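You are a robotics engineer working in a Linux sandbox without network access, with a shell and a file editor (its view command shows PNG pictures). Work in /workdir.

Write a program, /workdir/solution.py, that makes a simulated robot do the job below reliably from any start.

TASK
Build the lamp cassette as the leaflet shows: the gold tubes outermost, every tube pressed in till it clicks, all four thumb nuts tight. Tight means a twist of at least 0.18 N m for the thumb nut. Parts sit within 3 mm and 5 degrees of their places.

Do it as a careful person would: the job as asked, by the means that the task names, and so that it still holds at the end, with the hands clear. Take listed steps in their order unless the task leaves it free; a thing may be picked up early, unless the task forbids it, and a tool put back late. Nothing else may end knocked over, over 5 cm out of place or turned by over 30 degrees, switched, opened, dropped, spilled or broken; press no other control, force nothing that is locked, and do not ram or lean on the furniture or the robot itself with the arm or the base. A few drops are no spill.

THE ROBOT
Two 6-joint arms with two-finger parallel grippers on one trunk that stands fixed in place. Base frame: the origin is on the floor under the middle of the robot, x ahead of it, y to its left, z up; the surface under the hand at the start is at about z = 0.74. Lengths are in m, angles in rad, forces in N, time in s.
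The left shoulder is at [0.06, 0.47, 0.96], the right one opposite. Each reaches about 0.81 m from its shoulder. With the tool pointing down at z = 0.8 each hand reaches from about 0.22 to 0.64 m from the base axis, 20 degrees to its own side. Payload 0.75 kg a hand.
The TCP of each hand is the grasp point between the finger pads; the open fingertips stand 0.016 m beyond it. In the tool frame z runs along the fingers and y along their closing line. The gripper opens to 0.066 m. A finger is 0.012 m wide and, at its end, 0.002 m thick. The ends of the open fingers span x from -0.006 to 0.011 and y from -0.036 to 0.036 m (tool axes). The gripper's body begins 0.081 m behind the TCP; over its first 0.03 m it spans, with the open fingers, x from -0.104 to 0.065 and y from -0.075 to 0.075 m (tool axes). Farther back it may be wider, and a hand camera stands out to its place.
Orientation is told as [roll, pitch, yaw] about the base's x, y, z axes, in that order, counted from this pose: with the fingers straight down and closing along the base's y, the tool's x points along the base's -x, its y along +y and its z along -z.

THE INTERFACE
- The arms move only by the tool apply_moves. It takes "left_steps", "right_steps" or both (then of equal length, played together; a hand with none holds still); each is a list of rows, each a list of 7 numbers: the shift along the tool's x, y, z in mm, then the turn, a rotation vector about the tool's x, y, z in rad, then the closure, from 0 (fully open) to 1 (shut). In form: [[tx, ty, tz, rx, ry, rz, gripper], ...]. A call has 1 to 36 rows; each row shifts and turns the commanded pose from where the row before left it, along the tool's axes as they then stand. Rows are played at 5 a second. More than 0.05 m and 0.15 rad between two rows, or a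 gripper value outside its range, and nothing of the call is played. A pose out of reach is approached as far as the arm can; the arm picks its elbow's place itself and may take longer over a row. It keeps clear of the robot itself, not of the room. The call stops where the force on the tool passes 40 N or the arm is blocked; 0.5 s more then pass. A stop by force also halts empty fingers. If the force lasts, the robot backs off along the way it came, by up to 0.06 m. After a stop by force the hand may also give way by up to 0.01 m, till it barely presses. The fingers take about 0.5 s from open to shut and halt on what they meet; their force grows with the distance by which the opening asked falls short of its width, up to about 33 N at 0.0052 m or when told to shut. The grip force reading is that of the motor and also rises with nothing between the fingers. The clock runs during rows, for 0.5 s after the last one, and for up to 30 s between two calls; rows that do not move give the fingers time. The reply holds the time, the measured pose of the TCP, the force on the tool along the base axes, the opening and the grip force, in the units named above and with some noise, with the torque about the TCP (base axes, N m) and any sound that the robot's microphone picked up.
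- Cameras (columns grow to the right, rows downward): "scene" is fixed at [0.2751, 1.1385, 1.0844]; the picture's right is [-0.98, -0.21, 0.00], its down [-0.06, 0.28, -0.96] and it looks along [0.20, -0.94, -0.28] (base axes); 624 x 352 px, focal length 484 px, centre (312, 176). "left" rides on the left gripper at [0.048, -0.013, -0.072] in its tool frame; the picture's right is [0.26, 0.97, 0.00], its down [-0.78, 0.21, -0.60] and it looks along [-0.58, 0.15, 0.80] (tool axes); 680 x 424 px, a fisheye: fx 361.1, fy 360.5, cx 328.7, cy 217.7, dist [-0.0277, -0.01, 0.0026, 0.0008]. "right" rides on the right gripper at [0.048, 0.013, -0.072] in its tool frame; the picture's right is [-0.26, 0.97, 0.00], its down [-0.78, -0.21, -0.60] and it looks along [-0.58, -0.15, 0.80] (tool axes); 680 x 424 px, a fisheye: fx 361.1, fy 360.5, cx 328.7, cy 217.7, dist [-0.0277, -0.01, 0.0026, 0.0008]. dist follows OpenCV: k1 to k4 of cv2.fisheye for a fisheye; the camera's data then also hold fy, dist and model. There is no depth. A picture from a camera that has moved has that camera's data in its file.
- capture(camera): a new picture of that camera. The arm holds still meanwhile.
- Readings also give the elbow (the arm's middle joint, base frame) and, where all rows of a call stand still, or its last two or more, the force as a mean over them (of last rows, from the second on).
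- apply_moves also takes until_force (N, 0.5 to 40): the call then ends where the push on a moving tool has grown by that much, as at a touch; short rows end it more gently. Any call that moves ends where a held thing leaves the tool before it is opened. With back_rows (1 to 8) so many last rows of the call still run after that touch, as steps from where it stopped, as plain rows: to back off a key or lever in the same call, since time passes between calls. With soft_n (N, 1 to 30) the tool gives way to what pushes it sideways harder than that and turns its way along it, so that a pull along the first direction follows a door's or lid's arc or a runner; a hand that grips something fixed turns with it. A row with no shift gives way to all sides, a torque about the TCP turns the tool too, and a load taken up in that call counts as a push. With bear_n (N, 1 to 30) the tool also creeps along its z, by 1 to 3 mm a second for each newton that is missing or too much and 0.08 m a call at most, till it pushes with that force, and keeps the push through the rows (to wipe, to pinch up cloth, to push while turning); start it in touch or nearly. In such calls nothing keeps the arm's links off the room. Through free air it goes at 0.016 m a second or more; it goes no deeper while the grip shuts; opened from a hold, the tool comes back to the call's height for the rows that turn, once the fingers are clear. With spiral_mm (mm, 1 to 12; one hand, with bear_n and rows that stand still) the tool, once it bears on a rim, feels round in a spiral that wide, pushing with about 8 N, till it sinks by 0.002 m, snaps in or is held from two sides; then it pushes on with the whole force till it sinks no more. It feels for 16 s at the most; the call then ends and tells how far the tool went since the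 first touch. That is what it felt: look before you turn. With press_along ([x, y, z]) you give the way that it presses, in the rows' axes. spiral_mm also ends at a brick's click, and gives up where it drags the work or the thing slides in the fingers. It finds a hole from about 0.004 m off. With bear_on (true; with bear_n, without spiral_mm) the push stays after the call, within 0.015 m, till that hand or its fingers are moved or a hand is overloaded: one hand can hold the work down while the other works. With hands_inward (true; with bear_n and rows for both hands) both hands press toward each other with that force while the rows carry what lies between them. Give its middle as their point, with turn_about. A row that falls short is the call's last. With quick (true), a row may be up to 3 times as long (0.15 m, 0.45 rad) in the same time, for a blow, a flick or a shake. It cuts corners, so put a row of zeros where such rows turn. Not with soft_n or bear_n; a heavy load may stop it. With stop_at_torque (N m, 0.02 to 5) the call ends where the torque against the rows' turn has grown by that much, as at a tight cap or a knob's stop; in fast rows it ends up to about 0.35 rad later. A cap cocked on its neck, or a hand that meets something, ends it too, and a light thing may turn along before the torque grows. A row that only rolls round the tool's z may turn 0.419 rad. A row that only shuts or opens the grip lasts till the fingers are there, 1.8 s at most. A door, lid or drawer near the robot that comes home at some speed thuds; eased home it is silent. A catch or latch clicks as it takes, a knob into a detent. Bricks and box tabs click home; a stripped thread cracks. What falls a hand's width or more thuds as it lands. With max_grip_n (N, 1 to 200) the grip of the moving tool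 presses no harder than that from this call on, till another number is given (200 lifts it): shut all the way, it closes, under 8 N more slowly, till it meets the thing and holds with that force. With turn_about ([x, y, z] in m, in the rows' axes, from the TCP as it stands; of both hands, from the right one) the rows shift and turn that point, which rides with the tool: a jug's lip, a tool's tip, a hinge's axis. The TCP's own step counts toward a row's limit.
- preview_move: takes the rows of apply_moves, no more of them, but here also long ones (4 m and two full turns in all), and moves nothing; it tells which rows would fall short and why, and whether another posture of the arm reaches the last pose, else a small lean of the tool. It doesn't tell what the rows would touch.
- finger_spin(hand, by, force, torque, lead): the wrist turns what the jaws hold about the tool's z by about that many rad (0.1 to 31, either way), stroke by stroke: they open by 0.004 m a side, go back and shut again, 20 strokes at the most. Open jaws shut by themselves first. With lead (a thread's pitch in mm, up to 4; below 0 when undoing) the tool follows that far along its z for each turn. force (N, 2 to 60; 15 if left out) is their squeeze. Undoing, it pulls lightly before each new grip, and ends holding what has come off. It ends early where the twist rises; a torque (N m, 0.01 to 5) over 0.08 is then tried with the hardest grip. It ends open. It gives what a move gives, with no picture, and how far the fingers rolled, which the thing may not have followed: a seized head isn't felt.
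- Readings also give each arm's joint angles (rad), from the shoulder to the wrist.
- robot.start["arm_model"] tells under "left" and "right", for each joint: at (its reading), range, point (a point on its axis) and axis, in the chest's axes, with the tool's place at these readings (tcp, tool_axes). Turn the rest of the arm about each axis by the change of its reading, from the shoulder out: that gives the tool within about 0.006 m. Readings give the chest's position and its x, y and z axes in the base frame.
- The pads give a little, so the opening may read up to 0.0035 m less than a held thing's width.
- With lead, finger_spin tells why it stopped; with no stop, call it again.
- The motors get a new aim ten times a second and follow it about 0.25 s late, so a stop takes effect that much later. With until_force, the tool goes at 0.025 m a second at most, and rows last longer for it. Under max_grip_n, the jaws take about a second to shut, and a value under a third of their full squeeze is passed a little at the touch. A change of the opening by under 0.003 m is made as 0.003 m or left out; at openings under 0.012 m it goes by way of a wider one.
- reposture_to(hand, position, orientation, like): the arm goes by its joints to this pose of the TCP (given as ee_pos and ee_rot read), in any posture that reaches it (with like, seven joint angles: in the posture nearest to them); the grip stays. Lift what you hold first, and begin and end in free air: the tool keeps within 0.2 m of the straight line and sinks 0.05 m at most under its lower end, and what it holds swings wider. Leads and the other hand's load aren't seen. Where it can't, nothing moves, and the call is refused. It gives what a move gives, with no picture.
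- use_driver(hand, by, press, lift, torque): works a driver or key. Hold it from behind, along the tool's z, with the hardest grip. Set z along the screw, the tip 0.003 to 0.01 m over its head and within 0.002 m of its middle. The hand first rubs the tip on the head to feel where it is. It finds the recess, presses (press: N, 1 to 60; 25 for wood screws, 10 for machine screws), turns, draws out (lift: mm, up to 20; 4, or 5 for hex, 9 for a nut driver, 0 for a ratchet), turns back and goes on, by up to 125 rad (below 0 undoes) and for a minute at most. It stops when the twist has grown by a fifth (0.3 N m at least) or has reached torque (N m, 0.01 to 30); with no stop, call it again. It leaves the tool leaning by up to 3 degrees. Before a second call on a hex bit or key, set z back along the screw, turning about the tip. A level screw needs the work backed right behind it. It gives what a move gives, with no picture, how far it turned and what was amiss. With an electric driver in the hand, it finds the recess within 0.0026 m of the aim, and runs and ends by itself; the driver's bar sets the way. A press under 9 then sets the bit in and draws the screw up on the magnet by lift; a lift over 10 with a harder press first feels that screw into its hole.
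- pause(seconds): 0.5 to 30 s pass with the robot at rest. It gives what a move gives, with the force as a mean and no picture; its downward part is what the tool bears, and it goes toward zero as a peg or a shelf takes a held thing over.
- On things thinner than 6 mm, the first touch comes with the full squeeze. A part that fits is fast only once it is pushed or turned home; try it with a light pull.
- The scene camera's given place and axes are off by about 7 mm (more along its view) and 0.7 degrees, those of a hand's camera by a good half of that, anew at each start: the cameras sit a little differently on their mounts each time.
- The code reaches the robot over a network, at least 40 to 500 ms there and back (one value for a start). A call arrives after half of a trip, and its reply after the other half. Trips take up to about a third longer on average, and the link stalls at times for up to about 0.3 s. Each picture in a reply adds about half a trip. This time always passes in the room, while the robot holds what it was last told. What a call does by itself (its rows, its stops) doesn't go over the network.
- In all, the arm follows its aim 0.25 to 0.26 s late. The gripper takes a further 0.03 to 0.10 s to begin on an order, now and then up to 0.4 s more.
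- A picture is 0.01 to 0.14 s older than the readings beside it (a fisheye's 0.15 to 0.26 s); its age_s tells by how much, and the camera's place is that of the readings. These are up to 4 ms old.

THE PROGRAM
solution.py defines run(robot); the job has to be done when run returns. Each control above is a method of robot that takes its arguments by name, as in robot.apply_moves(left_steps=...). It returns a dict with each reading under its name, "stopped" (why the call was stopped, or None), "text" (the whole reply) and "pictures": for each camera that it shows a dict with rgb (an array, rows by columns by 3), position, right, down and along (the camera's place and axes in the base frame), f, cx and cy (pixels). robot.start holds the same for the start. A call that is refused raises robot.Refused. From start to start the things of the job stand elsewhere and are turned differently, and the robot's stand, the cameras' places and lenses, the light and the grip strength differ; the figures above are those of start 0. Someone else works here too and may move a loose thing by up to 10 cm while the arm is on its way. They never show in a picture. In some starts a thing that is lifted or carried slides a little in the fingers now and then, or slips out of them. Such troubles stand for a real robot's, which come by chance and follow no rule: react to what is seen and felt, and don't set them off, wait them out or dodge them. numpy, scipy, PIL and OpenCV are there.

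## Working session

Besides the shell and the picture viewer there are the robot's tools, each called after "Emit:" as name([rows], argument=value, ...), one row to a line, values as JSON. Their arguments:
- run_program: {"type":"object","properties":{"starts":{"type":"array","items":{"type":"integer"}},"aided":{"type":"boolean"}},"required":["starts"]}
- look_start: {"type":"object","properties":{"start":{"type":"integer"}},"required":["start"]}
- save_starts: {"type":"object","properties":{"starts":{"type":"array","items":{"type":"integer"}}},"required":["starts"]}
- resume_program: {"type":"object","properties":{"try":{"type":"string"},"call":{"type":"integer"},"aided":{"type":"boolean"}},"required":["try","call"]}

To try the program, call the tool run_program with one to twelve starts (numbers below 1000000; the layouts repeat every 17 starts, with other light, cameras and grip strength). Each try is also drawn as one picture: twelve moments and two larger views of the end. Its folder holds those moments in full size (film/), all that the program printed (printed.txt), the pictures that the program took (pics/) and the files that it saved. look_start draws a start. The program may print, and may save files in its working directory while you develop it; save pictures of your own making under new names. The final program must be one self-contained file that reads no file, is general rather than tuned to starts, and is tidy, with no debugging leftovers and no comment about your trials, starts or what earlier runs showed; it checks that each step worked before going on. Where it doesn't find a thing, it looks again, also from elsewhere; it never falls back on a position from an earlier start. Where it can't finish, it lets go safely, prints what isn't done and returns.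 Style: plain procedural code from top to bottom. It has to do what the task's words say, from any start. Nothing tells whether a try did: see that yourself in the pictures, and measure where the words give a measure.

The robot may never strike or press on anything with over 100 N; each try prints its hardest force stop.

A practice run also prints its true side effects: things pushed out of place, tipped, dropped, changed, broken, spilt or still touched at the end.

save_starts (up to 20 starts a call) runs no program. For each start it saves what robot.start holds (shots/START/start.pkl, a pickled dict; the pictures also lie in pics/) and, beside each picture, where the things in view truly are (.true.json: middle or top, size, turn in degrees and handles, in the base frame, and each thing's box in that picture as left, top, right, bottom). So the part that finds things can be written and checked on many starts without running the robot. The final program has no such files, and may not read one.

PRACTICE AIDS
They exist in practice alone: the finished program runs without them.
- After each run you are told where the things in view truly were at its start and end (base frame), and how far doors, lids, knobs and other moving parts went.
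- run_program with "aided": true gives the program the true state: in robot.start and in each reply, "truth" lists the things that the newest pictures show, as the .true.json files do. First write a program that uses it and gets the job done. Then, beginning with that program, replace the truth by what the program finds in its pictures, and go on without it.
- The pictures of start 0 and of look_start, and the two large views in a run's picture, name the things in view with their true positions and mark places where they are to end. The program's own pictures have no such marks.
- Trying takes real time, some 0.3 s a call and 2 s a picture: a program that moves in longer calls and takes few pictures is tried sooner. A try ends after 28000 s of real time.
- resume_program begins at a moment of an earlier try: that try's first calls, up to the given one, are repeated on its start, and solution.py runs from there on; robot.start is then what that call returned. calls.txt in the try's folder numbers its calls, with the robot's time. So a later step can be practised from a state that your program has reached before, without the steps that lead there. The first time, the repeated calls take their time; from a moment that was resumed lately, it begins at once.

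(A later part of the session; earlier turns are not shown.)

```bash
cd /workdir; cat src/a_base.py src/b_shapes.py src/c_state.py
```

```text
"""Builds the lamp cassette: six tubes, the wire guard, two end covers and four thumb nuts.

The parts are known as small solid models. Their edges are fitted to the hand cameras' pictures, and one
Kalman filter keeps the poses of the parts together with the errors of both arms and their cameras.
"""
from itertools import compress

import cv2
import numpy as np
from scipy.spatial.transform import Rotation

MM = 0.001
DEG = np.pi / 180
TABLE = 0.74
HANDS = ("left", "right")
UP = np.array([0.0, 0.0, 1.0])
DOWN = np.diag([-1.0, 1.0, -1.0])


# ---------------------------------------------------------------- geometry

def first(entry):
    return entry[0]


def turn(vector):
    return cv2.Rodrigues(np.asarray(vector, float))[0]


def turn_of(matrix):
    return Rotation.from_matrix(matrix[:3, :3]).as_rotvec()


def rot_y(angle):
    return turn([0, angle, 0])


def rot_z(angle):
    return turn([0, 0, angle])


def frame(place=(0, 0, 0), axes=None):
    pose = np.eye(4)
    pose[:3, 3] = place
    if axes is not None:
        pose[:3, :3] = axes
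    return pose


def inverse(pose):
    return frame(-pose[:3, :3].T @ pose[:3, 3], pose[:3, :3].T)


def carry(pose, points):
    return np.asarray(points, float) @ pose[:3, :3].T + pose[:3, 3]


def unit(vectors):
    return vectors / (np.linalg.norm(vectors, axis=-1, keepdims=True) + 1e-12)


def heading(pose):
    return np.arctan2(pose[1, 0], pose[0, 0])


def twists(pose):
    """World twists (velocity at the origin, spin) of small shifts and turns along a pose's own axes."""
    axes = pose[:3, :3]
    return np.block([[axes, np.cross(pose[:3, 3], axes.T).T], [np.zeros((3, 3)), axes]])


# ---------------------------------------------------------------- models of the parts (mm)

COLOURS = dict(table=(86, 108, 123), grey=(84, 85, 87), rail=(140, 134, 122), mirror=(175, 173, 170),
               brass=(122, 92, 40), steel=(186, 187, 189), stud=(135, 132, 130), wood=(110, 84, 54), white=(208, 202, 188),
               ruby=(138, 42, 37), gold=(130, 88, 16), tube=(135, 65, 27), yellow=(185, 140, 27), black=(48, 48, 48),
               hole=(68, 66, 60), bore=(50, 32, 12), finger=(28, 28, 28))
METALS = ("brass", "steel", "stud", "gold", "tube")
PITCH = 34.0
TUBE_IN_CRADLE = 20.7
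TUBE_IN_CLIPS = 28.2
GUARD_SEAT = 38.9
COVER_SEAT = 46.1
PLATE = 1.5
STUD_X, STUD_Y, STUD_HEIGHT = 110.0, 80.0, 17.4
HOLE_X = 12.1
FINGERTIP = 15.0
TIPS = np.array([3, 0, FINGERTIP]) * MM
PADS = np.array([1.5, 0, FINGERTIP / 2]) * MM


def solid(bottom, top, colour, smooth=False):
    """A convex body between two polygons; the edges along a smooth one show only as its outline."""
    bottom, top = np.array(bottom, float) * MM, np.array(top, float) * MM
    corners = np.vstack([bottom, top])
    centre = corners.mean(0)
    count = len(bottom)
    end = np.cross(bottom[1] - bottom[0], bottom[2] - bottom[1])
    normals = unit(np.vstack([np.cross(np.roll(bottom, -1, 0) - bottom, top - bottom), end, end]))
    anchors = np.vstack([bottom, bottom[0], top[0]])
    normals *= np.sign(((anchors - centre) * normals).sum(1))[:, None]
    edges = []
    for i in range(count):
        j = (i + 1) % count
        edges += [(bottom[i], bottom[j], normals[i], normals[count], False),
                  (top[i], top[j], normals[i], normals[count + 1], False),
                  (bottom[i], top[i], normals[i - 1], normals[i], smooth)]
    return dict(normals=normals, levels=(anchors * normals).sum(1), edges=edges, colour=colour, centre=centre,
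                corners=corners, radius=np.linalg.norm(corners - centre, axis=1).max())


def rectangle(x0, x1, y0, y1, z):
    return [(x0, y0, z), (x1, y0, z), (x1, y1, z), (x0, y1, z)]


def box(x0, x1, y0, y1, z0, z1, colour):
    return solid(rectangle(x0, x1, y0, y1, z0), rectangle(x0, x1, y0, y1, z1), colour)


def rod(start, end, radius, colour, sides=16):
    across = np.linalg.svd([np.subtract(end, start)])[2][1:]
    angles = np.arange(sides) * 2 * np.pi / sides
    ring = np.c_[np.cos(angles), np.sin(angles)] @ across * radius * (1 + 3.3 / sides ** 2)
    return solid(ring + start, ring + end, colour, smooth=True)


def shape(solids):
    """Solids with points along their edges: place, way, the two faces, smooth, solid's number, length."""
    rows = []
    for number, body in enumerate(solids):
        for start, end, face_a, face_b, smooth in body["edges"]:
            length = np.linalg.norm(end - start)
            count = int(np.ceil(length / (1.5 * MM)))
            rest = np.r_[(end - start) / length, face_a, face_b, smooth, number, length / count]
            rows.append(np.c_[start + np.outer((np.arange(count) + 0.5) / count, end - start), np.tile(rest, (count, 1))])
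    rows = np.vstack(rows)
    return dict(solids=solids, point=rows[:, :3], way=rows[:, 3:6], faces=(rows[:, 6:9], rows[:, 9:12]),
                smooth=rows[:, 12] > 0, number=rows[:, 13].astype(int), length=rows[:, 14],
                lot=np.arange(len(rows)) * 0.618034 % 1, centres=np.array([b["centre"] for b in solids]),
                radii=np.array([b["radius"] for b in solids]), low=rows[:, :3].min(0), high=rows[:, :3].max(0))


def housing_shape():
    solids = [box(-97, 97, -109, 109, 0, 7, "mirror")]
    for a in (-1, 1):
        solids += [box(a * 97, a * 125, -117.2, 117.2, 0, COVER_SEAT, "grey"),
                   box(-97, 97, a * 109, a * 117.2, 0, GUARD_SEAT, "grey"),
                   box(-68, 68, a * 114, a * 117.2, GUARD_SEAT, 47.2, "grey"),
                   box(a * 74, a * 97, -109, 109, 7, 19.8, "rail")]
        for b in (-1, 1):
            solids.append(box(a * 79.5, a * 97, b * 109, b * 117.2, GUARD_SEAT, 44.3, "grey"))
            for y in (np.arange(6) - 2.5) * PITCH:
                solids.append(box(a * 78.9, a * 91.4, y + b * 8.8, y + b * 11.4, 19.8, 31, "brass"))
    return shape(solids)


def studs_shape():
    """The two studs of one end, in the frame of the cover that goes onto them."""
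    return shape([rod((HOLE_X, a * STUD_Y, 0), (HOLE_X, a * STUD_Y, STUD_HEIGHT), 2.4, "stud") for a in (-1, 1)])


def cradle_shape():
    solids = [box(-96.5, 96.5, -104, 104, 0, 8, "wood")]
    for a in (-1, 1):
        for y in (np.arange(7) - 3) * PITCH:
            solids.append(box(a * 75, a * 92.2, max(y - 8.9, -104), min(y + 8.9, 104), 8, 19.2, "wood"))
    return shape(solids)


def tube_shape(colour):
    caps = [rod((a * 73, 0, 0), (a * 95, 0, 0), 7.9, "white") for a in (-1, 1)]
    return shape([rod((-73, 0, 0), (73, 0, 0), 5.7, colour)] + caps)


def guard_shape():
    solids = [box(-68.4, 68.4, -5.7, 5.7, 2.5, 3, "steel"), box(-19.3, 19.3, -5.5, 5.5, 3, 25, "black")]
    for a in (-1, 1):
        solids += [box(a * 68.4, a * 78.1, -112, 112, 2.5, 3, "steel"),
                   box(-68.4, 68.4, a * 104.3, a * 112, 2.5, 3, "steel")]
    for x in (np.arange(7) - 3) * 17.0:
        solids.append(rod((x, -104.3, 2), (x, 104.3, 2), 1.0, "steel", 8))
    return shape(solids)


def cover_shape():
    holes = [rod((HOLE_X, a * STUD_Y, PLATE - 0.1), (HOLE_X, a * STUD_Y, PLATE + 0.05), 2.9, "hole") for a in (-1, 1)]
    arcs = [(7.25 + (6.35 if angle < 1.6 else -6.35) + 2 * np.cos(angle), 17.2 + 2 * np.sin(angle))
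            for angle in np.r_[0:90:4j, 92:180:4j] * DEG]
    crown = solid([(x, -25.2, z) for x, z in arcs], [(x, 25.2, z) for x, z in arcs], "yellow", smooth=True)
    return shape([box(-27.3, 27.3, -111.7, 111.7, 0, PLATE, "yellow"), box(-1.1, 15.6, -25.7, 25.7, PLATE, 17.2, "yellow"), crown] + holes)


def nut_shape():
    return shape([rod((0, 0, 7.5), (0, 0, 18), 12.75, "black", 24), rod((0, 0, 0), (0, 0, 7.5), 7, "brass"),
                  rod((0, 0, 17.9), (0, 0, 18.05), 4.5, "brass"), rod((0, 0, 17.9), (0, 0, 18.1), 3.1, "bore")])


def finger_shape(side):
    """A finger with its pad at y = 0: the tapering end, and a hull round the rest."""
    sections = [(-1.9, 8.1, 0, 1.1, FINGERTIP), (-11.6, 14.8, 2.8, 13.9, -15), (-20.5, 21, 5.3, 25.5, -42),
                (-27.5, 29.5, 6.2, 34, -52), (-27.5, 29.5, 8.8, 36, -80)]
    rings = [rectangle(x0, x1, side * y0, side * y1, z) for x0, x1, y0, y1, z in sections]
    return shape([solid(lower, upper, "finger") for lower, upper in zip(rings, rings[1:])])


# ---------------------------------------------------------------- the arms and the filter

ARMS = {}
THINGS = []
FILTER = {}
JOINTS = [0, 1, 3, 4, 5, 6]


def new_states(sigmas):
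    """Adds unknowns to the filter and returns their indices."""
    count = len(FILTER["x"])
    FILTER["x"] = np.r_[FILTER["x"], np.zeros(len(sigmas))]
    FILTER["P"] = np.pad(FILTER["P"], (0, len(sigmas)))
    slot = np.arange(count, count + len(sigmas))
    FILTER["P"][slot, slot] = np.square(sigmas)
    return slot


def set_up_arm(start, hand):
    model, picture = start["arm_model"][hand], start["pictures"][hand]
    points, axes = np.array(model["point"]), np.array(model["axis"])
    mirror = np.sign(axes[0][2])
    signs = np.array([mirror, 1, 1, mirror, 1, mirror])
    upper = points[3] - points[1]
    tool = read_pose(start, hand)
    arm = dict(name=hand, signs=signs, limits=np.sort(np.array(model["range"])[JOINTS] * signs[:, None], axis=1),
               shoulder=points[1] + start["chest position"], upper=np.linalg.norm(upper),
               fore=np.linalg.norm(points[5] - points[3]), hand=np.linalg.norm(model["tcp"] - points[5]),
               kink=np.arctan2(upper @ np.cross(axes[1], [0, 0, 1]), upper[2]) - model["at"][1],
               mount=inverse(tool) @ camera_frame(picture), width=start[hand + "_grip_width"], grip=0.0, load=None,
               offset=new_states(np.array([2.5, 2, 2, 3.5, 3.5, 3.5]) * DEG), drift=new_states(DRIFT),
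               sag=new_states([0.02] * 3), stand=new_states([3 * MM, 3 * MM, 2 * MM]),
               seat=new_states([2.5 * MM, 2.5 * MM, 3.5 * MM] + [0.4 * DEG] * 3), lens=new_states([5, 0.5, 4, 4, 0.008]))
    arm["q"] = arm["seen from"] = joints_for(arm, tool)
    arm.update(lags=np.zeros((2, 6)), arrival=np.zeros(6))
    arm["aim"] = arm["q"]
    arm["fingers"] = [dict(name="finger", shape=finger_shape(side), side=side, parent=arm) for side in (-1, 1)]
    ARMS[hand] = arm


DRIFT = np.array([0.1, 0.1, 0.15, 0.25, 0.25, 0.25]) * DEG


def read_pose(reply, hand):
    return frame(reply[hand + "_ee_pos"], Rotation.from_euler("xyz", reply[hand + "_ee_rot"]).as_matrix() @ DOWN)


def camera_frame(picture):
    axes = np.array([picture["right"], picture["down"], picture["along"]]).T
    return frame(picture["position"], Rotation.from_matrix(axes).as_matrix())


def linkage(arm, q):
    """The tool's pose for these joint angles, with a point on each joint's axis and that axis."""
    waist = rot_z(q[0])
    fore = waist @ rot_y(q[1] + q[2])
    rolled = fore @ rot_z(q[3])
    axes = rolled @ rot_y(q[4]) @ rot_z(q[5])
    elbow = arm["shoulder"] + arm["upper"] * (waist @ rot_y(q[1] + arm["kink"]))[:, 2]
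    wrist = elbow + arm["fore"] * fore[:, 2]
    return (frame(wrist + arm["hand"] * axes[:, 2], axes),
            np.array([arm["shoulder"], arm["shoulder"], elbow, wrist, wrist, wrist]),
            np.array([waist[:, 2], waist[:, 1], waist[:, 1], fore[:, 2], rolled[:, 1], axes[:, 2]]))


def wrist_of(arm, tool):
    return tool[:3, 3] - arm["hand"] * tool[:3, 2] - arm["shoulder"]


def joints_for(arm, tool):
    wrist, a, b = wrist_of(arm, tool), arm["upper"], arm["fore"]
    span = min(np.linalg.norm(wrist), a + b - 1e-9)
    waist, slope = np.arctan2(wrist[1], wrist[0]), np.arctan2(np.hypot(*wrist[:2]), wrist[2])
    above = np.arccos((a * a + span * span - b * b) / (2 * a * span))
    below = np.arccos((b * b + span * span - a * a) / (2 * b * span))
    rest = (rot_z(waist) @ rot_y(slope + below)).T @ tool[:3, :3]
    return np.array([waist, slope - above - arm["kink"], above + below + arm["kink"], np.arctan2(rest[1, 2], rest[0, 2]),
                     np.arccos(np.clip(rest[2, 2], -1, 1)), np.arctan2(rest[2, 1], -rest[2, 0])])


def joint_errors(arm, q):
    """How the true joint angles differ from their readings: a matrix over the filter's state."""
    tool, points, axes = linkage(arm, q)
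    errors = np.zeros((6, len(FILTER["x"])))
    errors[range(6), arm["offset"]] = errors[range(6), arm["drift"]] = 1
    errors[[1, 2, 4], arm["sag"]] = np.cross(axes, tool[:3, 3] - points)[[1, 2, 4], 2]
    return errors


def fade_drift(arm):
    """The passing part of the arm's error is forgotten as the joints leave the posture of the last picture."""
    travel = np.abs(arm["q"] - arm["seen from"])
    keep = np.exp(-(travel + 0.3 * travel.max()) / 0.5)
    slot, P = arm["drift"], FILTER["P"]
    FILTER["x"][slot] *= keep
    P[slot] *= keep[:, None]
    P[:, slot] *= keep
    P[slot, slot] += DRIFT ** 2 * (1 - keep ** 2) + np.minimum(travel, 0.0006) ** 2
    arm["seen from"] = arm["q"]
    doubt(arm, 0.2 * min(travel.max(), 1))


def doubt(arm, degrees):
    FILTER["P"][arm["offset"], arm["offset"]] += (degrees * DEG) ** 2


def nudged(pose, slopes, slot):
    change = FILTER["x"][slot]
    pose = pose @ frame(change[:3], turn(change[3:]))
    slopes[:, slot] += twists(pose)
    return pose, slopes


def pose_and_slopes(thing):
    """The true pose of a thing or of an arm's tool, and its twist for each unknown of the filter."""
    x = FILTER["x"]
    if thing is None:
        return np.eye(4), np.zeros((6, len(x)))
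    if "shoulder" in thing:
        errors = joint_errors(thing, thing["q"])
        tool, points, axes = linkage(thing, thing["q"] + errors @ x)
        slopes = np.vstack([np.cross(points, axes).T, axes.T]) @ errors
        slopes[range(3), thing["stand"]] = 1
        return frame(x[thing["stand"]]) @ tool, slopes
    pose, slopes = pose_and_slopes(thing["parent"])
    if "side" in thing:
        return pose @ frame([0, thing["side"] * thing["parent"]["width"] / 2, 0]), slopes
    return nudged(pose @ thing["base"], slopes, thing["slot"])


def pose_of(thing):
    return pose_and_slopes(thing)[0]


def camera_and_slopes(arm):
    pose, slopes = pose_and_slopes(arm)
    return nudged(pose @ arm["mount"], slopes, arm["seat"])


def new_thing(name, model, level=0.0, period=np.pi):
    """A part; level is the height in mm of what shows of it from above, period the turn after which it looks the same."""
    thing = dict(name=name, shape=model, level=level * MM, period=period, parent=None, base=None, home=False,
                 trust=0, slot=new_states([0.0] * 6))
    THINGS.append(thing)
    return thing


def named(*names):
    return [thing for thing in THINGS if thing["name"] in names]


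def family(thing):
    return [thing] + [part for child in THINGS if child["parent"] is thing for part in family(child)]


def root_of(thing):
    return thing if thing["parent"] is None else root_of(thing["parent"])


def the(name):
    return named(name)[0]


def seen_from(holder, thing):
    return inverse(pose_of(holder)) @ pose_of(thing)


def put(thing, parent, base, shift=(0, 0, 0), tilt=(0, 0, 0)):
    """Tells the filter anew where a thing is on its parent, and by how many mm and degrees that may be off."""
    slot = thing["slot"]
    thing.update(parent=parent, base=base)
    FILTER["x"][slot] = FILTER["P"][slot] = FILTER["P"][:, slot] = 0
    loosen(thing, shift, tilt)


def loosen(thing, shift, tilt, about=None):
    """A thing may have moved by so many mm and degrees, along its own axes or those of a given pose."""
    effect = np.diag(np.r_[np.multiply(shift, MM), np.multiply(tilt, DEG)])
    if about is not None:
        effect = np.linalg.solve(twists(pose_of(thing)), twists(about) @ effect)
    FILTER["P"][np.ix_(thing["slot"], thing["slot"])] += effect @ effect.T


def may_have_slid(thing, shift):
    loosen(thing, (shift, shift, 0), (0, 0, shift / 4 if thing["period"] else 0))


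def constrain(slopes, gaps, sigmas):
    """A Kalman update: quantities with these slopes are larger by the gaps than the filter has them."""
    P = FILTER["P"]
    gain = np.linalg.solve(slopes @ P @ slopes.T + np.diag(np.square(sigmas)), slopes @ P).T
    FILTER["x"] = FILTER["x"] + gain @ gaps
    P = P - gain @ slopes @ P
    FILTER["P"] = (P + P.T) / 2


def point_slopes(slopes, point):
    return slopes[:3] + np.cross(slopes[3:].T, point).T


def forget(thing):
    thing.update({"last seen": pose_of(thing), "trust": 0})
    put(thing, None, None)


def remember():
    return FILTER["x"].copy(), FILTER["P"].copy(), [(thing["parent"], thing["base"]) for thing in THINGS]


def recall(memory):
    FILTER.update(x=memory[0].copy(), P=memory[1].copy())
    for thing, (parent, base) in zip(THINGS, memory[2]):
        thing.update(parent=parent, base=base)


def is_known(thing):
    return thing is None or "slot" not in thing or (thing["base"] is not None and is_known(thing["parent"]))
```

```bash
cd /workdir; cat src/i_handle.py
```

```text
# ---------------------------------------------------------------- taking and placing

# For each part: how far above its seat it can first catch on something, and how far above it comes to rest (mm).
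CATCH = dict(ruby=(5, 0), gold=(5, 0), guard=(8.3, 0), cover=(STUD_HEIGHT, 0), nut=(STUD_HEIGHT - PLATE, 6.2))
# How much play a part has in its seat, along its own axes (mm).
PLAY = dict(ruby=(1, 0.2, 0.1), gold=(1, 0.2, 0.1), guard=(0.8, 1, 0.2), cover=(0.3, 0.3, 0.1), nut=(0.2, 0.2, 0.5))


def still_holds(arm):
    """Whether the fingers are still apart by the load's width; a load that is gone is forgotten."""
    if arm["load"] is not None and abs(arm["width"] - arm["held width"]) > 4 * MM:
        forget(arm["load"])
        arm["load"] = None
    return arm["load"] is not None


def slack_of(thing):
    """Weights for doubts along the tool's axes: a picture tells little of where a held tube lies lengthwise."""
    return np.array([0.25 if thing["name"] in TUBES else 1, 1, 1])


def check_hold(view):
    """Fits the held thing to a picture, since it may have slid in the fingers."""
    arm, thing = view["arm"], view["arm"]["load"]
    if still_holds(arm):
        loosen(thing, slack_of(thing) * (0.15, 0.05, 0.15), (0.1, 0.3, 0.1), pose_of(arm))
        refit_or_moved(view, thing, slack_of(thing) * (3, 0.2, 3), (1, 6, 1), pose_of(arm))
    return still_holds(arm)


def take(arm, thing, grip, width):
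    """Picks a thing up. False if it wasn't where it was expected, or isn't in the hand afterwards."""
    park(other_arm(arm))
    arm["grip"], planned = closure(opening_for(thing, width)), pose_of(thing) @ grip
    travel(arm, raised(planned, 0.07))
    may_have_slid(root_of(thing), 5)
    for height in (0.028, 0):
        view = look(arm)
        fit_fingers(view)
        if not spot(view, thing):
            return False
        tool = pose_of(thing) @ grip
        if np.linalg.norm((tool - planned)[:3, 3]) > 0.02 or np.linalg.norm(turn_of(inverse(tool) @ planned)) > 8 * DEG:
            return False
        if not settle(arm, raised(tool, height), 1.5 * MM if height else 0.8 * MM):
            return False
    off = seen_from(arm, thing) @ grip
    set_opening(arm, 0)
    if abs(arm["width"] - width) > 4 * MM:
        set_opening(arm, opening_for(thing, width))
        may_have_slid(thing, 8)
        return False
    put(thing, arm, frame(off[:3, 3] * [1, 0, 1], rot_y(turn_of(off)[1])) @ inverse(grip))
    loosen(thing, slack_of(thing) * (0.8, 0.3, 0.8), (0.7, 1, 0.7), pose_of(arm))
    arm.update({"load": thing, "held width": arm["width"]})
    glide(arm, raised(pose_of(arm), 0.05))
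    return check_hold(look(arm))


def tool_for(arm, pose):
    """The tool's pose that gives the held thing this pose."""
    return pose @ inverse(seen_from(arm, arm["load"]))


def let_go(arm):
    """Opens the fingers round a thing that rests, and lifts the hand off it."""
    set_opening(arm, opening_for(arm["load"], arm["held width"]))
    arm["load"] = None
    glide(arm, raised(pose_of(arm), 0.045))


def set_down(arm):
    """Puts what the hand holds onto a free place on the table."""
    thing = arm["load"]
    park(other_arm(arm))
    for _ in range(3):
        goal = free_place(arm, thing)
        goal = goal @ best_turn(arm, thing, goal, seen_from(thing, arm), arm["held width"])[1]
        arrived = travel(arm, raised(tool_for(arm, goal), 5 * MM))
        if not check_hold(look(arm)):
            return
        if arrived:
            break
    sink(arm, 12 * MM)
    if still_holds(arm):
        let_go(arm)
        put(thing, None, goal, (4, 4, 0.2), (0.05, 0.05, 3 if thing["period"] else 0))
        spot(look(arm), thing)


def track_housing(view):
    """Fits the housing to a close picture, which may show too little of it to tell whether it is there."""
    may_have_slid(the("housing"), 0.3)
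    refit(view, family(the("housing")))


def inspect_seat(arm, holder, close=True):
    """Fits the held thing and the place where it is to go to a new picture."""
    view = look(arm)
    if not check_hold(view):
        return False
    if close:
        track_housing(view)
    elif not spot(view, the("housing")):
        return False
    if holder["parent"] is not None:
        refit(view, family(holder), 0.35)
    return True


def clicked():
    heard = SESSION["heard"]
    return max(heard.rfind("snap"), heard.rfind("click")) > heard.rfind("pop")


def press_home(arm):
    """Pushes the held tube down ever harder, till it has clicked."""
    aim = arm["aim"]
    for force in (8, 12, 16, 20, 24, 28):
        if clicked() or not play(arm, [aim + bearing_aim(arm, -force * UP)], 2, 0.3):
            break
    play(arm, [aim], 1, 0.3)
    return clicked()


def is_tipped(thing):
    """Whether an end of the held tube has caught on the housing's wall; the tube then lies farther that way."""
    slope = seen_from(the("housing"), thing)[2, 0]
    if thing["name"] not in TUBES or abs(slope) < 2.5 * DEG or clicked():
        return False
    thing["base"] = thing["base"] @ frame([np.sign(slope) * 2.5 * MM, 0, 0])
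    return True


def insert(arm, holder, seat, spacing):
    """Brings the held thing down onto its seat; where it catches, it tries again a little to the side."""
    thing = arm["load"]
    catch, rest = np.array(CATCH[thing["name"]]) * MM

    def is_low():
        return (seen_from(holder, thing) - seat)[2, 3] < rest + 3.5 * MM

    for height in (12 * MM if thing["name"] in TUBES else 7 * MM, 7 * MM):
        tool = tool_for(arm, raised(pose_of(holder) @ seat, catch + height))
        arrived = clicked() or settle(arm, tool, 1.5 * MM)
        if not (clicked() or inspect_seat(arm, holder) and not is_tipped(thing) and arrived):
            return False
    for attempt, angle in enumerate(RANDOM.uniform(0, 6.3) + 2.4 * np.arange(7)):
        if clicked():
            break
        aside = frame(spacing * np.sqrt(attempt) * np.array([np.cos(angle), np.sin(angle), 0]))
        arrive(arm, tool_for(arm, raised(pose_of(holder) @ seat @ aside, catch + 0.7 * MM)))
        sink(arm, catch - rest + 3 * MM)
        if not still_holds(arm):
            return False
        if is_low() and not clicked():
            return inspect_seat(arm, holder) and is_low()
    return clicked()


def sits(view, thing):
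    """Whether a picture shows a part in the seat where it was let go."""
    track_housing(view)
    memory, points = remember(), thing["shape"]["point"]
    if not refit_or_moved(view, thing, (3, 3, 3), (2, 2, 2 if thing["period"] else 0)):
        forget(thing)
        return False
    if np.abs(carry(inverse(thing["base"]) @ seen_from(thing["parent"], thing), points) - points).max() > 3.5 * MM:
        return False
    recall(memory)
    refit(view, [thing])
    return True


def place(arm, holder, seat, spacing):
    """Puts the held thing into its seat, lets go and checks that it sits there."""
    thing = arm["load"]
    catch, rest = np.array(CATCH[thing["name"]]) * MM
    seat = seat @ best_turn(arm, thing, pose_of(holder) @ seat, seen_from(thing, arm), arm["held width"])[1]
    park(other_arm(arm))
    loosen(the("housing"), (2, 2, 0.1), (0.02, 0.02, 0.5))
    if holder["parent"] is not None:
        put(holder, holder["parent"], holder["base"], (0.6, 0.6, 0.3), (0, 0, 0.3))
    aside = np.eye(4)
    if thing["name"] == "cover":
        aside[0, 3] = -12 * MM if seen_from(thing, arm)[0, 0] > 0 else 36 * MM
    for height in (45 * MM if holder["parent"] is not None else 75 * MM, 28 * MM):
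        tool = tool_for(arm, raised(pose_of(holder) @ seat @ aside, catch + height))
        (travel if miss(arm, tool) > 0.02 else arrive)(arm, tool)
        if not inspect_seat(arm, holder, close=False):
            return False
    SESSION["heard"] = ""
    if not (insert(arm, holder, seat, spacing) and (thing["name"] not in TUBES or press_home(arm))):
        return False
    let_go(arm)
    put(thing, holder, raised(seat, rest), PLAY[thing["name"]], (0, 0, 0.2 if thing["period"] else 0))
    thing["home"] = sits(look(arm), thing)
    return thing["home"]


# ---------------------------------------------------------------- moving the housing

SWEEP = 0.085
DRAG = 15.0


def sweep(arm, start, shift, lean, flip):
    """Tool poses that take the fingertips along a level line by the waist and the wrist.
    The elbow stands still, since its friction would add to the force reading and use up the limit."""
    size, ahead = arm["hand"] + FINGERTIP * MM, unit(shift)
    middle = ahead * np.sin(lean) - UP * np.cos(lean)
    wrist = start + shift / 2 - size * middle - arm["shoulder"]
    tools = []
    for tips in np.linspace(start, start + shift, 8):
        pointing = middle
        for _ in range(4):
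            excess = np.linalg.norm(tips - size * pointing - arm["shoulder"]) - np.linalg.norm(wrist)
            pointing = unit(pointing + unit(wrist) * excess / size)
        closing = flip * unit(np.cross(ahead, pointing))
        tools.append(frame(tips, np.c_[np.cross(closing, pointing), closing, pointing]) @ frame(-TIPS))
    return tools


def shove(arm, shift, from_inside=False):
    """Slides the housing along one of its axes with the tips of the open fingers: behind it, or inside its leading wall.
    The joints' aims allow for the drag, so that the soft arm pushes level and doesn't pin the housing down."""
    housing, way = the("housing"), unit(shift)
    goal = carry(pose_of(housing), shift)
    if from_inside:
        wall, top = (97, COVER_SEAT) if way[0] else (109, GUARD_SEAT)
        touch = (way * (wall - 6) + (top - 14) * UP) * MM
    else:
        touch = -way * (np.abs(way) @ housing["shape"]["high"] + 6 * MM) + 28 * MM * UP

    def distance():
        return carry(inverse(pose_of(housing)), goal) @ way

    def stroke(style):
        pose = pose_of(housing)
        return sweep(arm, carry(pose, touch), pose[:3, :3] @ way * np.clip(distance() + 4 * MM, MM, SWEEP), *style)

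    def effort(style):
        tools = stroke(style)
        return strain(arm, tools[0]) + strain(arm, tools[-1]) + crowding(arm, tools[0], OPENING, housing)

    park(other_arm(arm))
    for _ in range(6):
        if distance() < 10 * MM:
            break
        style = min([(lean * DEG, flip) for lean in (25, 22, 19) for flip in (1, -1)], key=effort)
        arm["grip"] = closure(0.063)
        travel(arm, raised(stroke(style)[0], 0.05))
        if not spot(look(arm), housing):
            break
        pose, tools = pose_of(housing), stroke(style)
        ahead = pose[:3, :3] @ way
        back = frame(-10 * MM * ahead)
        if distance() < 10 * MM or miss(arm, raised(tools[0], 0.05)) > 0.02:
            continue
        if arrive(arm, back @ tools[0]) and glide(arm, tools[0], 0.15):
            goals = [arm["q"] + readings_for(arm, tool) - readings_for(arm, tools[0]) for tool in tools[1:]]
            lead = bearing_aim(arm, DRAG * ahead + 3 * UP) * [1, 1, 0, 1, 1, 1]
            play(arm, [aim + lead for aim in aims_along(arm, goals)], 1, 0.12)
            moved = (carry(seen_from(housing, arm), TIPS) - touch) @ way
            put(housing, None, pose @ frame(way * max(moved - 2 * MM, 0)), (5, 5, 0.2), (0.05, 0.05, 2))
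            glide(arm, back @ pose_of(arm))
    look_towards(goal)


# ---------------------------------------------------------------- tightening

STROKE = 2.7
TIGHT = 0.18


def stance(arm, nut):
    """The tool upright round a nut, with its last joint at the start of a stroke."""
    above = carry(pose_of(nut), [0, 0, 22 * MM])
    return tool_at(above, readings_for(arm, tool_at(above))[5] + STROKE)


def twist_reading(arm):
    return -np.dot(SESSION["reply"][arm["name"] + "_torque"], pose_of(arm)[:3, 2])


def twists_on(arm, count):
    """Turns on in small steps, and gives the mean reading of the twist."""
    readings = []
    for _ in range(count):
        roll(arm, 0.05)
        readings.append(twist_reading(arm))
    return np.mean(readings)


def is_down(nut):
    return seen_from(nut["parent"], nut)[2, 3] < (PLATE + 4) * MM


def tighten(arm, nut):
    """Screws a nut down stroke by stroke, then twists it slowly till the measured twist is well over the mark."""
    park(other_arm(arm))
    arm["grip"], snug, best = closure(0.038), False, 0
    travel(arm, raised(stance(arm, nut), 0.03))
    loosen(the("housing"), (2, 2, 0.1), (0.02, 0.02, 0.5))
    view = look(arm)
    fit_fingers(view)
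    if not spot(view, nut):
        return False
    for _ in range(16):
        arrive(arm, stance(arm, nut))
        loosen(nut, (0.2, 0.2, 1), (0, 0, 0))
        if not spot(look(arm), nut):
            return False
        if not settle(arm, stance(arm, nut), 1.5 * MM):
            continue
        snug = snug and is_down(nut)
        friction = twists_on(arm, 5) if snug else 0
        set_opening(arm, 0)
        if snug:
            for _ in range(6):
                best = max(best, twists_on(arm, 3) - friction)
                if best > TIGHT + 0.1:
                    break
        if best < TIGHT + 0.04:
            snug = not roll(arm, STROKE - arm["aim"][5], stop_at_torque=0.12)
        set_opening(arm, 0.038)
        if best > TIGHT + 0.04:
            break
        roll(arm, -STROKE - arm["aim"][5])
    glide(arm, raised(pose_of(arm), 0.03))
    return best > TIGHT + 0.04
```

```bash
cd /workdir; cat src/f_motion.py src/e_search.py
```

```text
# ---------------------------------------------------------------- moving the arms

SESSION = {}
OPENING = 0.066
STIFFNESS = np.array([250.0, 240.0, 260.0, 80.0, 80.0, 80.0])
CRUISE = TABLE + 0.125


def reach_of(arm, q):
    return np.hypot(*wrist_of(arm, linkage(arm, q)[0])[:2])


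def lags(arm, q):
    """By how much each joint's reading exceeds its aim while it is falling, and while it is rising."""
    return arm["lags"] + np.array([[2.8, 6 + 75 * reach_of(arm, q), 9, 3, 2.5, 2], [-2, 2, -7, -2, -4, -2]]) * 1e-3


def note(reply):
    SESSION["reply"] = reply
    SESSION["heard"] += reply["text"]
    for hand, arm in ARMS.items():
        arm.update(width=reply[hand + "_grip_width"], q=joints_for(arm, read_pose(reply, hand)))
    return reply


def rows_between(arm, start, end, pace):
    """Rows that take the commanded pose straight through joint space, at a share of the greatest speed."""
    count = max(1, int(np.abs(end - start).max() / 0.3))
    while True:
        poses = [linkage(arm, q)[0] for q in np.linspace(start, end, count + 1)]
        steps = [inverse(a) @ b for a, b in zip(poses, poses[1:])]
        rows = np.array([np.r_[step[:3, 3] / MM, turn_of(step), arm["grip"]] for step in steps])
        excess = max(np.linalg.norm(rows[:, :3], axis=1).max() / 48 / pace, np.linalg.norm(rows[:, 3:6], axis=1).max() / 0.145)
        if excess <= 1:
            return rows.tolist()
        count = max(count + 1, int(count * excess))


def play(arm, aims, rest=0, pace=1.0, **options):
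    """Commands the joint aims one after the other, then some rows that stand still. False if it was cut short."""
    rows = []
    for aim in aims:
        rows += rows_between(arm, arm["aim"], aim, pace)
        arm["aim"] = np.array(aim)
    rows += [[0.0] * 6 + [arm["grip"]]] * rest
    for start in range(0, len(rows), 36):
        reply = note(SESSION["robot"].apply_moves(**{arm["name"] + "_steps": rows[start:start + 36]}, **options))
        if reply["stopped"] or "out of reach" in reply["text"]:
            arm["aim"] = arm["q"]
            return False
    return True


def aims_along(arm, goals):
    """Aims that lead the joints through the goals: each stretch first takes up the play that friction leaves."""
    aims, start, lag = [], arm["q"], arm["q"] - arm["aim"]
    for goal in goals:
        falling, rising = lags(arm, goal)
        way = np.sign(goal - start) * (np.abs(goal - start) > 0.0012)
        wanted = np.where(way > 0, rising, np.where(way < 0, falling, np.clip(lag, rising + 0.001, falling - 0.001)))
        if np.abs(wanted - lag).max() > 0.012 and np.abs(goal - start).max() > 0.008:
            aims.append(start - (0.8 * wanted + 0.2 * lag))
        start, lag = goal, wanted
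        aims.append(goal - lag)
    return aims


def follow(arm, goals, pace=1.0, **options):
    """Takes the joints to these readings in turn."""
    return play(arm, aims_along(arm, goals), 1, pace, **options)


def readings_for(arm, tool):
    """The joint readings at which the tool truly stands in this pose, or as near as a slightly bent arm gets."""
    q = joints_for(arm, frame(-FILTER["x"][arm["stand"]]) @ tool)
    q -= joint_errors(arm, q) @ FILTER["x"]
    return q + max(arm["kink"] + 0.3 - q[2], 0) * np.array([0, -0.5, 1, 0, -0.5, 0])


def tool_at(place, yaw=0.0, lean=0.0):
    """The tool pointing down, turned by yaw, its fingers leaning away from its camera by lean."""
    return frame(place, rot_z(yaw) @ rot_y(-lean) @ DOWN)


def raised(pose, height):
    return frame([0, 0, height]) @ pose


def line_to(arm, tool):
    """Joint readings along the straight way to a pose, in stretches that shorten towards the end."""
    start = pose_of(arm)
    shift, spin = tool[:3, 3] - start[:3, 3], turn_of(inverse(start) @ tool)
    length = np.linalg.norm(shift) + 0.1 * np.linalg.norm(spin)
    rests = np.r_[np.arange(12 * MM, length - 8 * MM, 25 * MM)[::-1], 0] / max(length, MM)
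    return [readings_for(arm, frame(tool[:3, 3] - rest * shift, tool[:3, :3] @ turn(-rest * spin))) for rest in rests]


def glide(arm, tool, pace=0.4, **options):
    return follow(arm, line_to(arm, tool), pace, **options)


def run_up(arm, goal, height):
    """The joints' way down to the goal from straight above it. Each joint turns, and always the same way round."""
    tool, points, axes = linkage(arm, goal)
    speeds = np.cross(axes, tool[:3, 3] - points).T
    way = np.array([5, 0, 18, 0, 0, 10]) * 1e-3
    way[[1, 3, 4]] = np.linalg.solve(speeds[:, [1, 3, 4]], [0, 0, -height] - speeds @ way)
    return way


def swing(arm, aim):
    """Takes the joints' aims to these angles, more finely than rows can."""
    pose, like = linkage(arm, aim)[0], np.zeros(7)
    like[JOINTS] = aim * arm["signs"]
    angles = Rotation.from_matrix(pose[:3, :3] @ DOWN).as_euler("xyz")
    try:
        reply = note(SESSION["robot"].reposture_to(hand=arm["name"], position=pose[:3, 3].tolist(),
                                                   orientation=angles.tolist(), like=like.tolist()))
    except SESSION["robot"].Refused:
        return play(arm, [aim], 1, 0.3)
    arm["aim"] = arm["q"] if reply["stopped"] else aim
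    return not reply["stopped"]


def arrive(arm, tool, before=(), height=0.02):
    """Comes down to a pose by the joints, always with the same run-up, so that friction leaves each the same lag."""
    goal = readings_for(arm, tool)
    lag = arm["arrival"] + np.array([-2.6, 22 * reach_of(arm, goal) - 7, -5, 3, 6, -2.5]) * 1e-3
    if not (follow(arm, list(before) + [goal - run_up(arm, goal, height)]) and swing(arm, goal - lag)):
        return False
    if pose_of(arm)[2, 3] < tool[2, 3] + 3 * MM:
        arm["arrival"] = np.clip(arm["arrival"] + 0.6 * np.clip(arm["q"] - goal, -0.008, 0.008), -0.012, 0.012)
    return True


def miss(arm, tool):
    """How far the tool is from a pose: sideways, with some weight for height and turn."""
    here = pose_of(arm)
    return np.linalg.norm(np.r_[(here - tool)[:3, 3] * [1, 1, 0.4], 0.04 * turn_of(inverse(tool) @ here)])


def settle(arm, tool, within=0.7 * MM):
    for _ in range(4):
        if miss(arm, tool) < within:
            break
        if not arrive(arm, tool):
            return False
    return miss(arm, tool) < within + 1.5 * MM


def way_across(arm, start, end):
    """Joint readings between two postures: the hand turns about the vertical, and draws in towards the robot for it."""
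    (origin, near, _), (goal, far, _) = linkage(arm, start), linkage(arm, end)
    spin = (end - start) @ [1, 0, 0, 0, 0, -1]
    rest = turn_of((rot_z(spin) @ origin[:3, :3]).T @ goal[:3, :3])
    length = np.linalg.norm(far[3] - near[3]) + 0.2 * abs(spin)
    bow = np.clip(min(near[3, 0], far[3, 0]) - 0.32, 0, 0.2 * length)
    goals = []
    for share in np.linspace(0, 1, 2 + int(length / 0.08))[1:-1]:
        axes = rot_z(share * spin) @ origin[:3, :3] @ turn(share * rest)
        wrist = near[3] + share * (far[3] - near[3]) - [bow * np.sin(np.pi * share), 0, 0]
        goals.append(joints_for(arm, frame(wrist + arm["hand"] * axes[:, 2], axes)))
    return goals + [end]


def way_to(arm, tool):
    """Joint readings that lead up to a safe height and across to above a pose."""
    here = pose_of(arm)
    goals = line_to(arm, raised(here, CRUISE - here[2, 3]))[1:] if here[2, 3] < CRUISE - 0.02 else []
    return goals + way_across(arm, ([arm["q"]] + goals)[-1], readings_for(arm, raised(tool, max(CRUISE - tool[2, 3], 0))))


def travel(arm, tool):
    return arrive(arm, tool, way_to(arm, raised(tool, 0.02)))


def sink(arm, depth, give=2.5 * MM):
    """Goes on straight down from an arrival in small steps, till the tool stays behind by as much as give."""
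    command, top, done = linkage(arm, arm["aim"])[0], pose_of(arm)[2, 3], 0
    while done < depth + give:
        done += 1.5 * MM if done < 4 * MM else 2.5 * MM
        if not swing(arm, joints_for(arm, raised(command, -done))) or pose_of(arm)[2, 3] - (top - done) > give:
            break


def bearing_aim(arm, force):
    """The change of the aims that makes the tool push with this force."""
    tool, points, axes = linkage(arm, arm["q"])
    return np.cross(axes, tool[:3, 3] - points) @ force / STIFFNESS


def closure(width):
    return float(np.clip(1 - width / OPENING, 0, 1))


def set_opening(arm, width, **options):
    arm["grip"] = closure(width)
    return play(arm, [], 1, **options)


def roll(arm, angle, **options):
    """Turns the last joint alone. False if it was cut short."""
    count = int(abs(angle) / 0.41) + 1
    rows = [[0, 0, 0, 0, 0, angle / count, arm["grip"]]] * count
    reply = note(SESSION["robot"].apply_moves(**{arm["name"] + "_steps": rows}, **options))
    arm["aim"] = arm["q"] if reply["stopped"] else arm["aim"] + [0, 0, 0, 0, 0, angle]
    return not reply["stopped"]


def look(arm):
    note(SESSION["robot"].pause(seconds=0.5))
    return make_view(arm, SESSION["robot"].capture(camera=arm["name"])["pictures"][arm["name"]])


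# ---------------------------------------------------------------- finding the parts

BENCH = np.array([[0.1, -0.8], [0.8, 1.0]])
MAP_CELL = 5 * MM
# The share of a thing's edges that has to be found: to be sure of it at once, to accept the best of several fits
# near where it was, and to accept a thing whose place wasn't known.
QUALITY = dict(housing=(0.67, 0.55, 0.65), cradle=(0.72, 0.55, 0.58), guard=(0.88, 0.68, 0.68), cover=(0.88, 0.68, 0.68),
               nut=(0.85, 0.65, 0.65), ruby=(0.8, 0.62, 0.62), gold=(0.8, 0.62, 0.62))
SIGHTING = np.array([7 * MM, 7 * MM, 4 * DEG])


def bench_grid(cell, level=0.0):
    x, y = np.meshgrid(*[np.arange(low, high, cell) for low, high in BENCH.T], indexing="ij")
    return np.stack([x, y, np.full_like(x, TABLE + level)], -1)


def likeness(shades, colour):
    """How well tones agree with one of the known colours, from 0 to 1."""
    wanted = tones(COLOURS[colour])
    chroma = 0.05 + 0.2 * np.linalg.norm(wanted[1:])
    spread = np.float32([0.3 if colour in METALS + ("mirror",) else 0.17, chroma, chroma])
    return np.exp(-0.5 * (((shades - wanted) / spread) ** 2).sum(-1))


def top_view(view, grid, hidden=()):
    """The picture's tones laid onto a level grid, balanced so that the table has its own; and the cells it shows."""
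    pixels = pixels_of(view, carry(inverse(camera_and_slopes(view["arm"])[0]), grid))
    shown = in_picture(view, pixels) & (sample(finger_mask(view) | outline_mask(view, hidden), pixels) == 0)
    shades = tones(sample(view["rgb"], pixels))
    for power in (0.3, 1, 1):
        weight = likeness(shades[shown], "table") ** power
        shades -= weight @ (shades[shown] - tones(COLOURS["table"])) / (weight.sum() + 1e-6)
    return shades, shown


def bare_table(view):
    shades, shown = top_view(view, bench_grid(MAP_CELL))
    return shown & (likeness(shades, "table") > 0.3)


def portrait(thing, half, cell):
    """Where each colour shows when a thing and what it holds are seen from above, with a rim of table round them."""
    size, names = 2 * half + 1, list(COLOURS)
    canvas = np.full((4 * size, 4 * size), len(names), np.uint8)
    bodies = [(carry(place_on(thing, part), body["corners"]), body["colour"])
              for part in family(thing) for body in part["shape"]["solids"]]
    for corners, colour in sorted(bodies, key=lambda body: body[0][:, 2].max()):
        cv2.fillConvexPoly(canvas, cv2.convexHull(np.int32(corners[:, 1::-1] * 4 / cell + 2 * size)), names.index(colour))
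    outside = canvas == len(names)
    distance = cv2.distanceTransform(outside.astype(np.uint8), cv2.DIST_L2, 3)
    canvas[(distance > 3) & (distance < 16)] = names.index("table")
    return {names[k]: cv2.resize(np.float32(canvas == k), (size, size), interpolation=cv2.INTER_AREA)
            for k in np.unique(canvas) if k < len(names)}


def place_on(thing, part):
    return np.eye(4) if part is thing else place_on(thing, part["parent"]) @ part["base"]


def lying(thing, place, yaw, height=0.0):
    return frame([place[0], place[1], TABLE + height - thing["shape"]["low"][2]], rot_z(yaw))


def twins_of(thing):
    return [other for other in named(thing["name"]) if other is not thing and is_known(other)]


def sightings(view, thing, height):
    """The poses, on the table or so high above it, in which the thing is most like the picture; the best first."""
    radius = np.linalg.norm(thing["shape"]["high"][:2])
    cell = np.clip(radius / 33, 2 * MM, 5 * MM)
    half = int(radius / cell) + 4
    grid = bench_grid(cell, thing["level"] + height)
    shades, shown = top_view(view, grid, twins_of(thing) + [held for held in THINGS if held is view["arm"]["load"]])
    left, top, columns, rows = cv2.boundingRect(shown.astype(np.uint8))
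    if columns == 0:
        return []
    window = np.s_[top:top + rows, left:left + columns]
    former = heading(pose_of(thing) if is_known(thing) else thing.get("last seen", np.eye(4)))
    yaws = former + np.arange(-90, 90, 5 if thing["period"] else 180) * DEG
    scores, total = np.zeros((len(yaws), rows, columns)), 0
    for colour, area in portrait(thing, half, cell).items():
        found = np.pad(likeness(shades[window], colour) * shown[window], half)
        weight = 0 if colour == "table" and height else np.sqrt(area.sum())
        total += weight
        for score, yaw in zip(scores, yaws):
            turned = cv2.warpAffine(area, cv2.getRotationMatrix2D((half, half), yaw / DEG, 1), area.shape)
            score += weight * np.log(0.02 + cv2.matchTemplate(found, turned / turned.sum(), cv2.TM_CCORR))
    scores, poses = np.exp(scores / total), []
    while len(poses) < 8 and scores.max() > 0.27:
        k, i, j = np.unravel_index(scores.argmax(), scores.shape)
        for flip in (0, np.pi) if thing["period"] > np.pi else (0,):
            poses.append(lying(thing, grid[window][i, j], yaws[k] + flip, height))
        alike = np.cos(2 * (yaws - yaws[k])) > 0
        scores[alike, max(i - half // 2, 0):i + half // 2 + 1, max(j - half // 2, 0):j + half // 2 + 1] = 0
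    return poses


def share_shown(view, thing, pose):
    points = carry(inverse(camera_and_slopes(view["arm"])[0]) @ pose, thing["shape"]["point"][::3])
    pixels = pixels_of(view, points)
    return (in_picture(view, pixels) & (sample(finger_mask(view), pixels[None])[0] == 0)).mean()


def adopt(view, thing, pose):
    """Takes a sighting in: as news about the arm where the filter's doubts explain it, else as a new place."""
    propped = pose[2, 3] > lying(thing, (0, 0), 0)[2, 3] + 4 * MM
    rise, tilt = (8, 6) if propped else (0.2, 0.05)
    for anew in (not is_known(thing) or thing["parent"] is not None, True):
        if anew:
            put(thing, None, pose, (150, 150, rise), (tilt, tilt, 40 if thing["period"] else 0))
        known, slopes = pose_and_slopes(thing)
        slopes = slopes - camera_and_slopes(view["arm"])[1]
        slopes = np.vstack([point_slopes(slopes, known[:3, 3])[:2], slopes[5]])
        period = thing["period"] or 1e-9
        gaps = np.r_[(pose - known)[:2, 3], (heading(pose) - heading(known) + period / 2) % period - period / 2]
        spread = slopes @ FILTER["P"] @ slopes.T
        if spread[0, 0] + spread[1, 1] > (8 * MM) ** 2 and gaps @ np.linalg.solve(spread + np.diag(SIGHTING ** 2), gaps) < 12:
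            return constrain(slopes, gaps, SIGHTING)
        pose = frame(pose[:3, 3], rot_z(heading(known) + gaps[2]))


def refit(view, things, least=0.5):
    """Fits things to a picture, and takes that back if too few of their edges are there."""
    memory = remember()
    if (fit(view, things) or 0) >= least:
        return True
    recall(memory)
    return False


def fit_fingers(view, tries=1):
    """Tells the camera's seat on the hand from the fingers' outline; their dark hollows are evened out first."""
    floor = np.percentile(view["rgb"][finger_mask(view) > 0], 75, axis=0).astype(np.float32)
    evened, memory, found = dict(view, rgb=np.maximum(view["rgb"], floor)), remember(), []
    for _ in range(tries):
        found.append((fit(evened, view["arm"]["fingers"]) or 0, remember()))
        recall(memory)
    recall(max(found + [(0.6, memory)], key=first)[1])


def refit_or_moved(view, thing, shift, tilt, about=None):
    """Fits a thing where it should be; it is taken to have moved by about so much if that fits clearly better."""
    memory = remember()
    firm, kept = fit(view, [thing]) or 0, remember()
    recall(memory)
    loosen(thing, shift, tilt, about)
    moved = fit(view, [thing]) or 0
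    if moved < max(firm + 0.08, 0.5):
        recall(kept if firm > 0.35 else memory)
    return max(firm, moved) > 0.5


def is_vacant(thing, pose):
    """No other thing of the same kind is known to lie there on the table."""
    return not any((np.abs(carry(inverse(pose_of(other)), pose[:3, 3])) < other["shape"]["high"] + 10 * MM)[:2].all()
                   for other in twins_of(thing) if other["parent"] is None)


def is_sure(thing):
    return is_known(thing) and thing["trust"] >= QUALITY[thing["name"]][0]


def candidates(view, thing):
    """The poses in which a picture may show a thing; a part that has gone missing may also lie on top of others."""
    heights = (0, 0.013, 0.028, 0.045) if "last seen" in thing and thing["name"] in GRIPS else (0,)
    return [pose for height in heights for pose in sightings(view, thing, height)
            if share_shown(view, thing, pose) > 0.75 and is_vacant(thing, pose)]


def locate(view, thing):
    """Finds a thing with what it holds in a picture: where it was last seen, near there, or anywhere on the table.
    A match far from its known place counts only if it is better than all that it has had there."""
    memory, known = remember(), pose_of(thing) if is_known(thing) else None
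    sure, least = QUALITY[thing["name"]][0], QUALITY[thing["name"]][2 if known is None else 1]
    found = [(known is not None and fit(view, family(thing)) or 0, remember())]
    recall(memory)
    poses = candidates(view, thing) if found[0][0] <= sure else []
    if 0 < found[0][0] <= sure:
        poses += [known @ frame([x * MM, y * MM, 0]) for x in (0, -16, 16) for y in (0, -17, 17, -PITCH, PITCH)]
    for pose in poses:
        doubt(view["arm"], 0.5)
        adopt(view, thing, pose)
        quality = (fit(view, family(thing)) or 0) - 0.04 - (pose[2, 3] - TABLE)
        if quality > thing["trust"] or known is None or np.linalg.norm((pose - known)[:3, 3]) < 0.15:
            found.append((quality, remember()))
        recall(memory)
    quality, best = max(found, key=first)
    if quality > least:
        recall(best)
        if share_shown(view, thing, pose_of(thing)) > 0.7:
            thing["trust"] = max(thing["trust"], quality)
    return quality > least


def colour_of(view, tube):
    """The colour that shows where a tube's glass should be; gloss may make it paler."""
    pose, cell = pose_of(tube), 2 * MM
    shades, shown = top_view(view, bench_grid(cell, pose[2, 3] - TABLE))
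    points = carry(pose, np.outer(np.linspace(-65, 65, 40), [MM, 0, 0]))[:, :2]
    cells = tuple(np.clip(np.int32((points - BENCH[0]) / cell + 0.5), 0, np.array(shown.shape) - 1).T)
    if shown[cells].sum() < 8:
        return None
    hue = np.median(shades[cells][shown[cells]], axis=0)[1:]
    return min((np.linalg.norm(hue - depth * tones(COLOURS[name])[1:]), name)
               for name in ("ruby", "gold", "wood") for depth in (0.5, 0.75, 1))[1]
```

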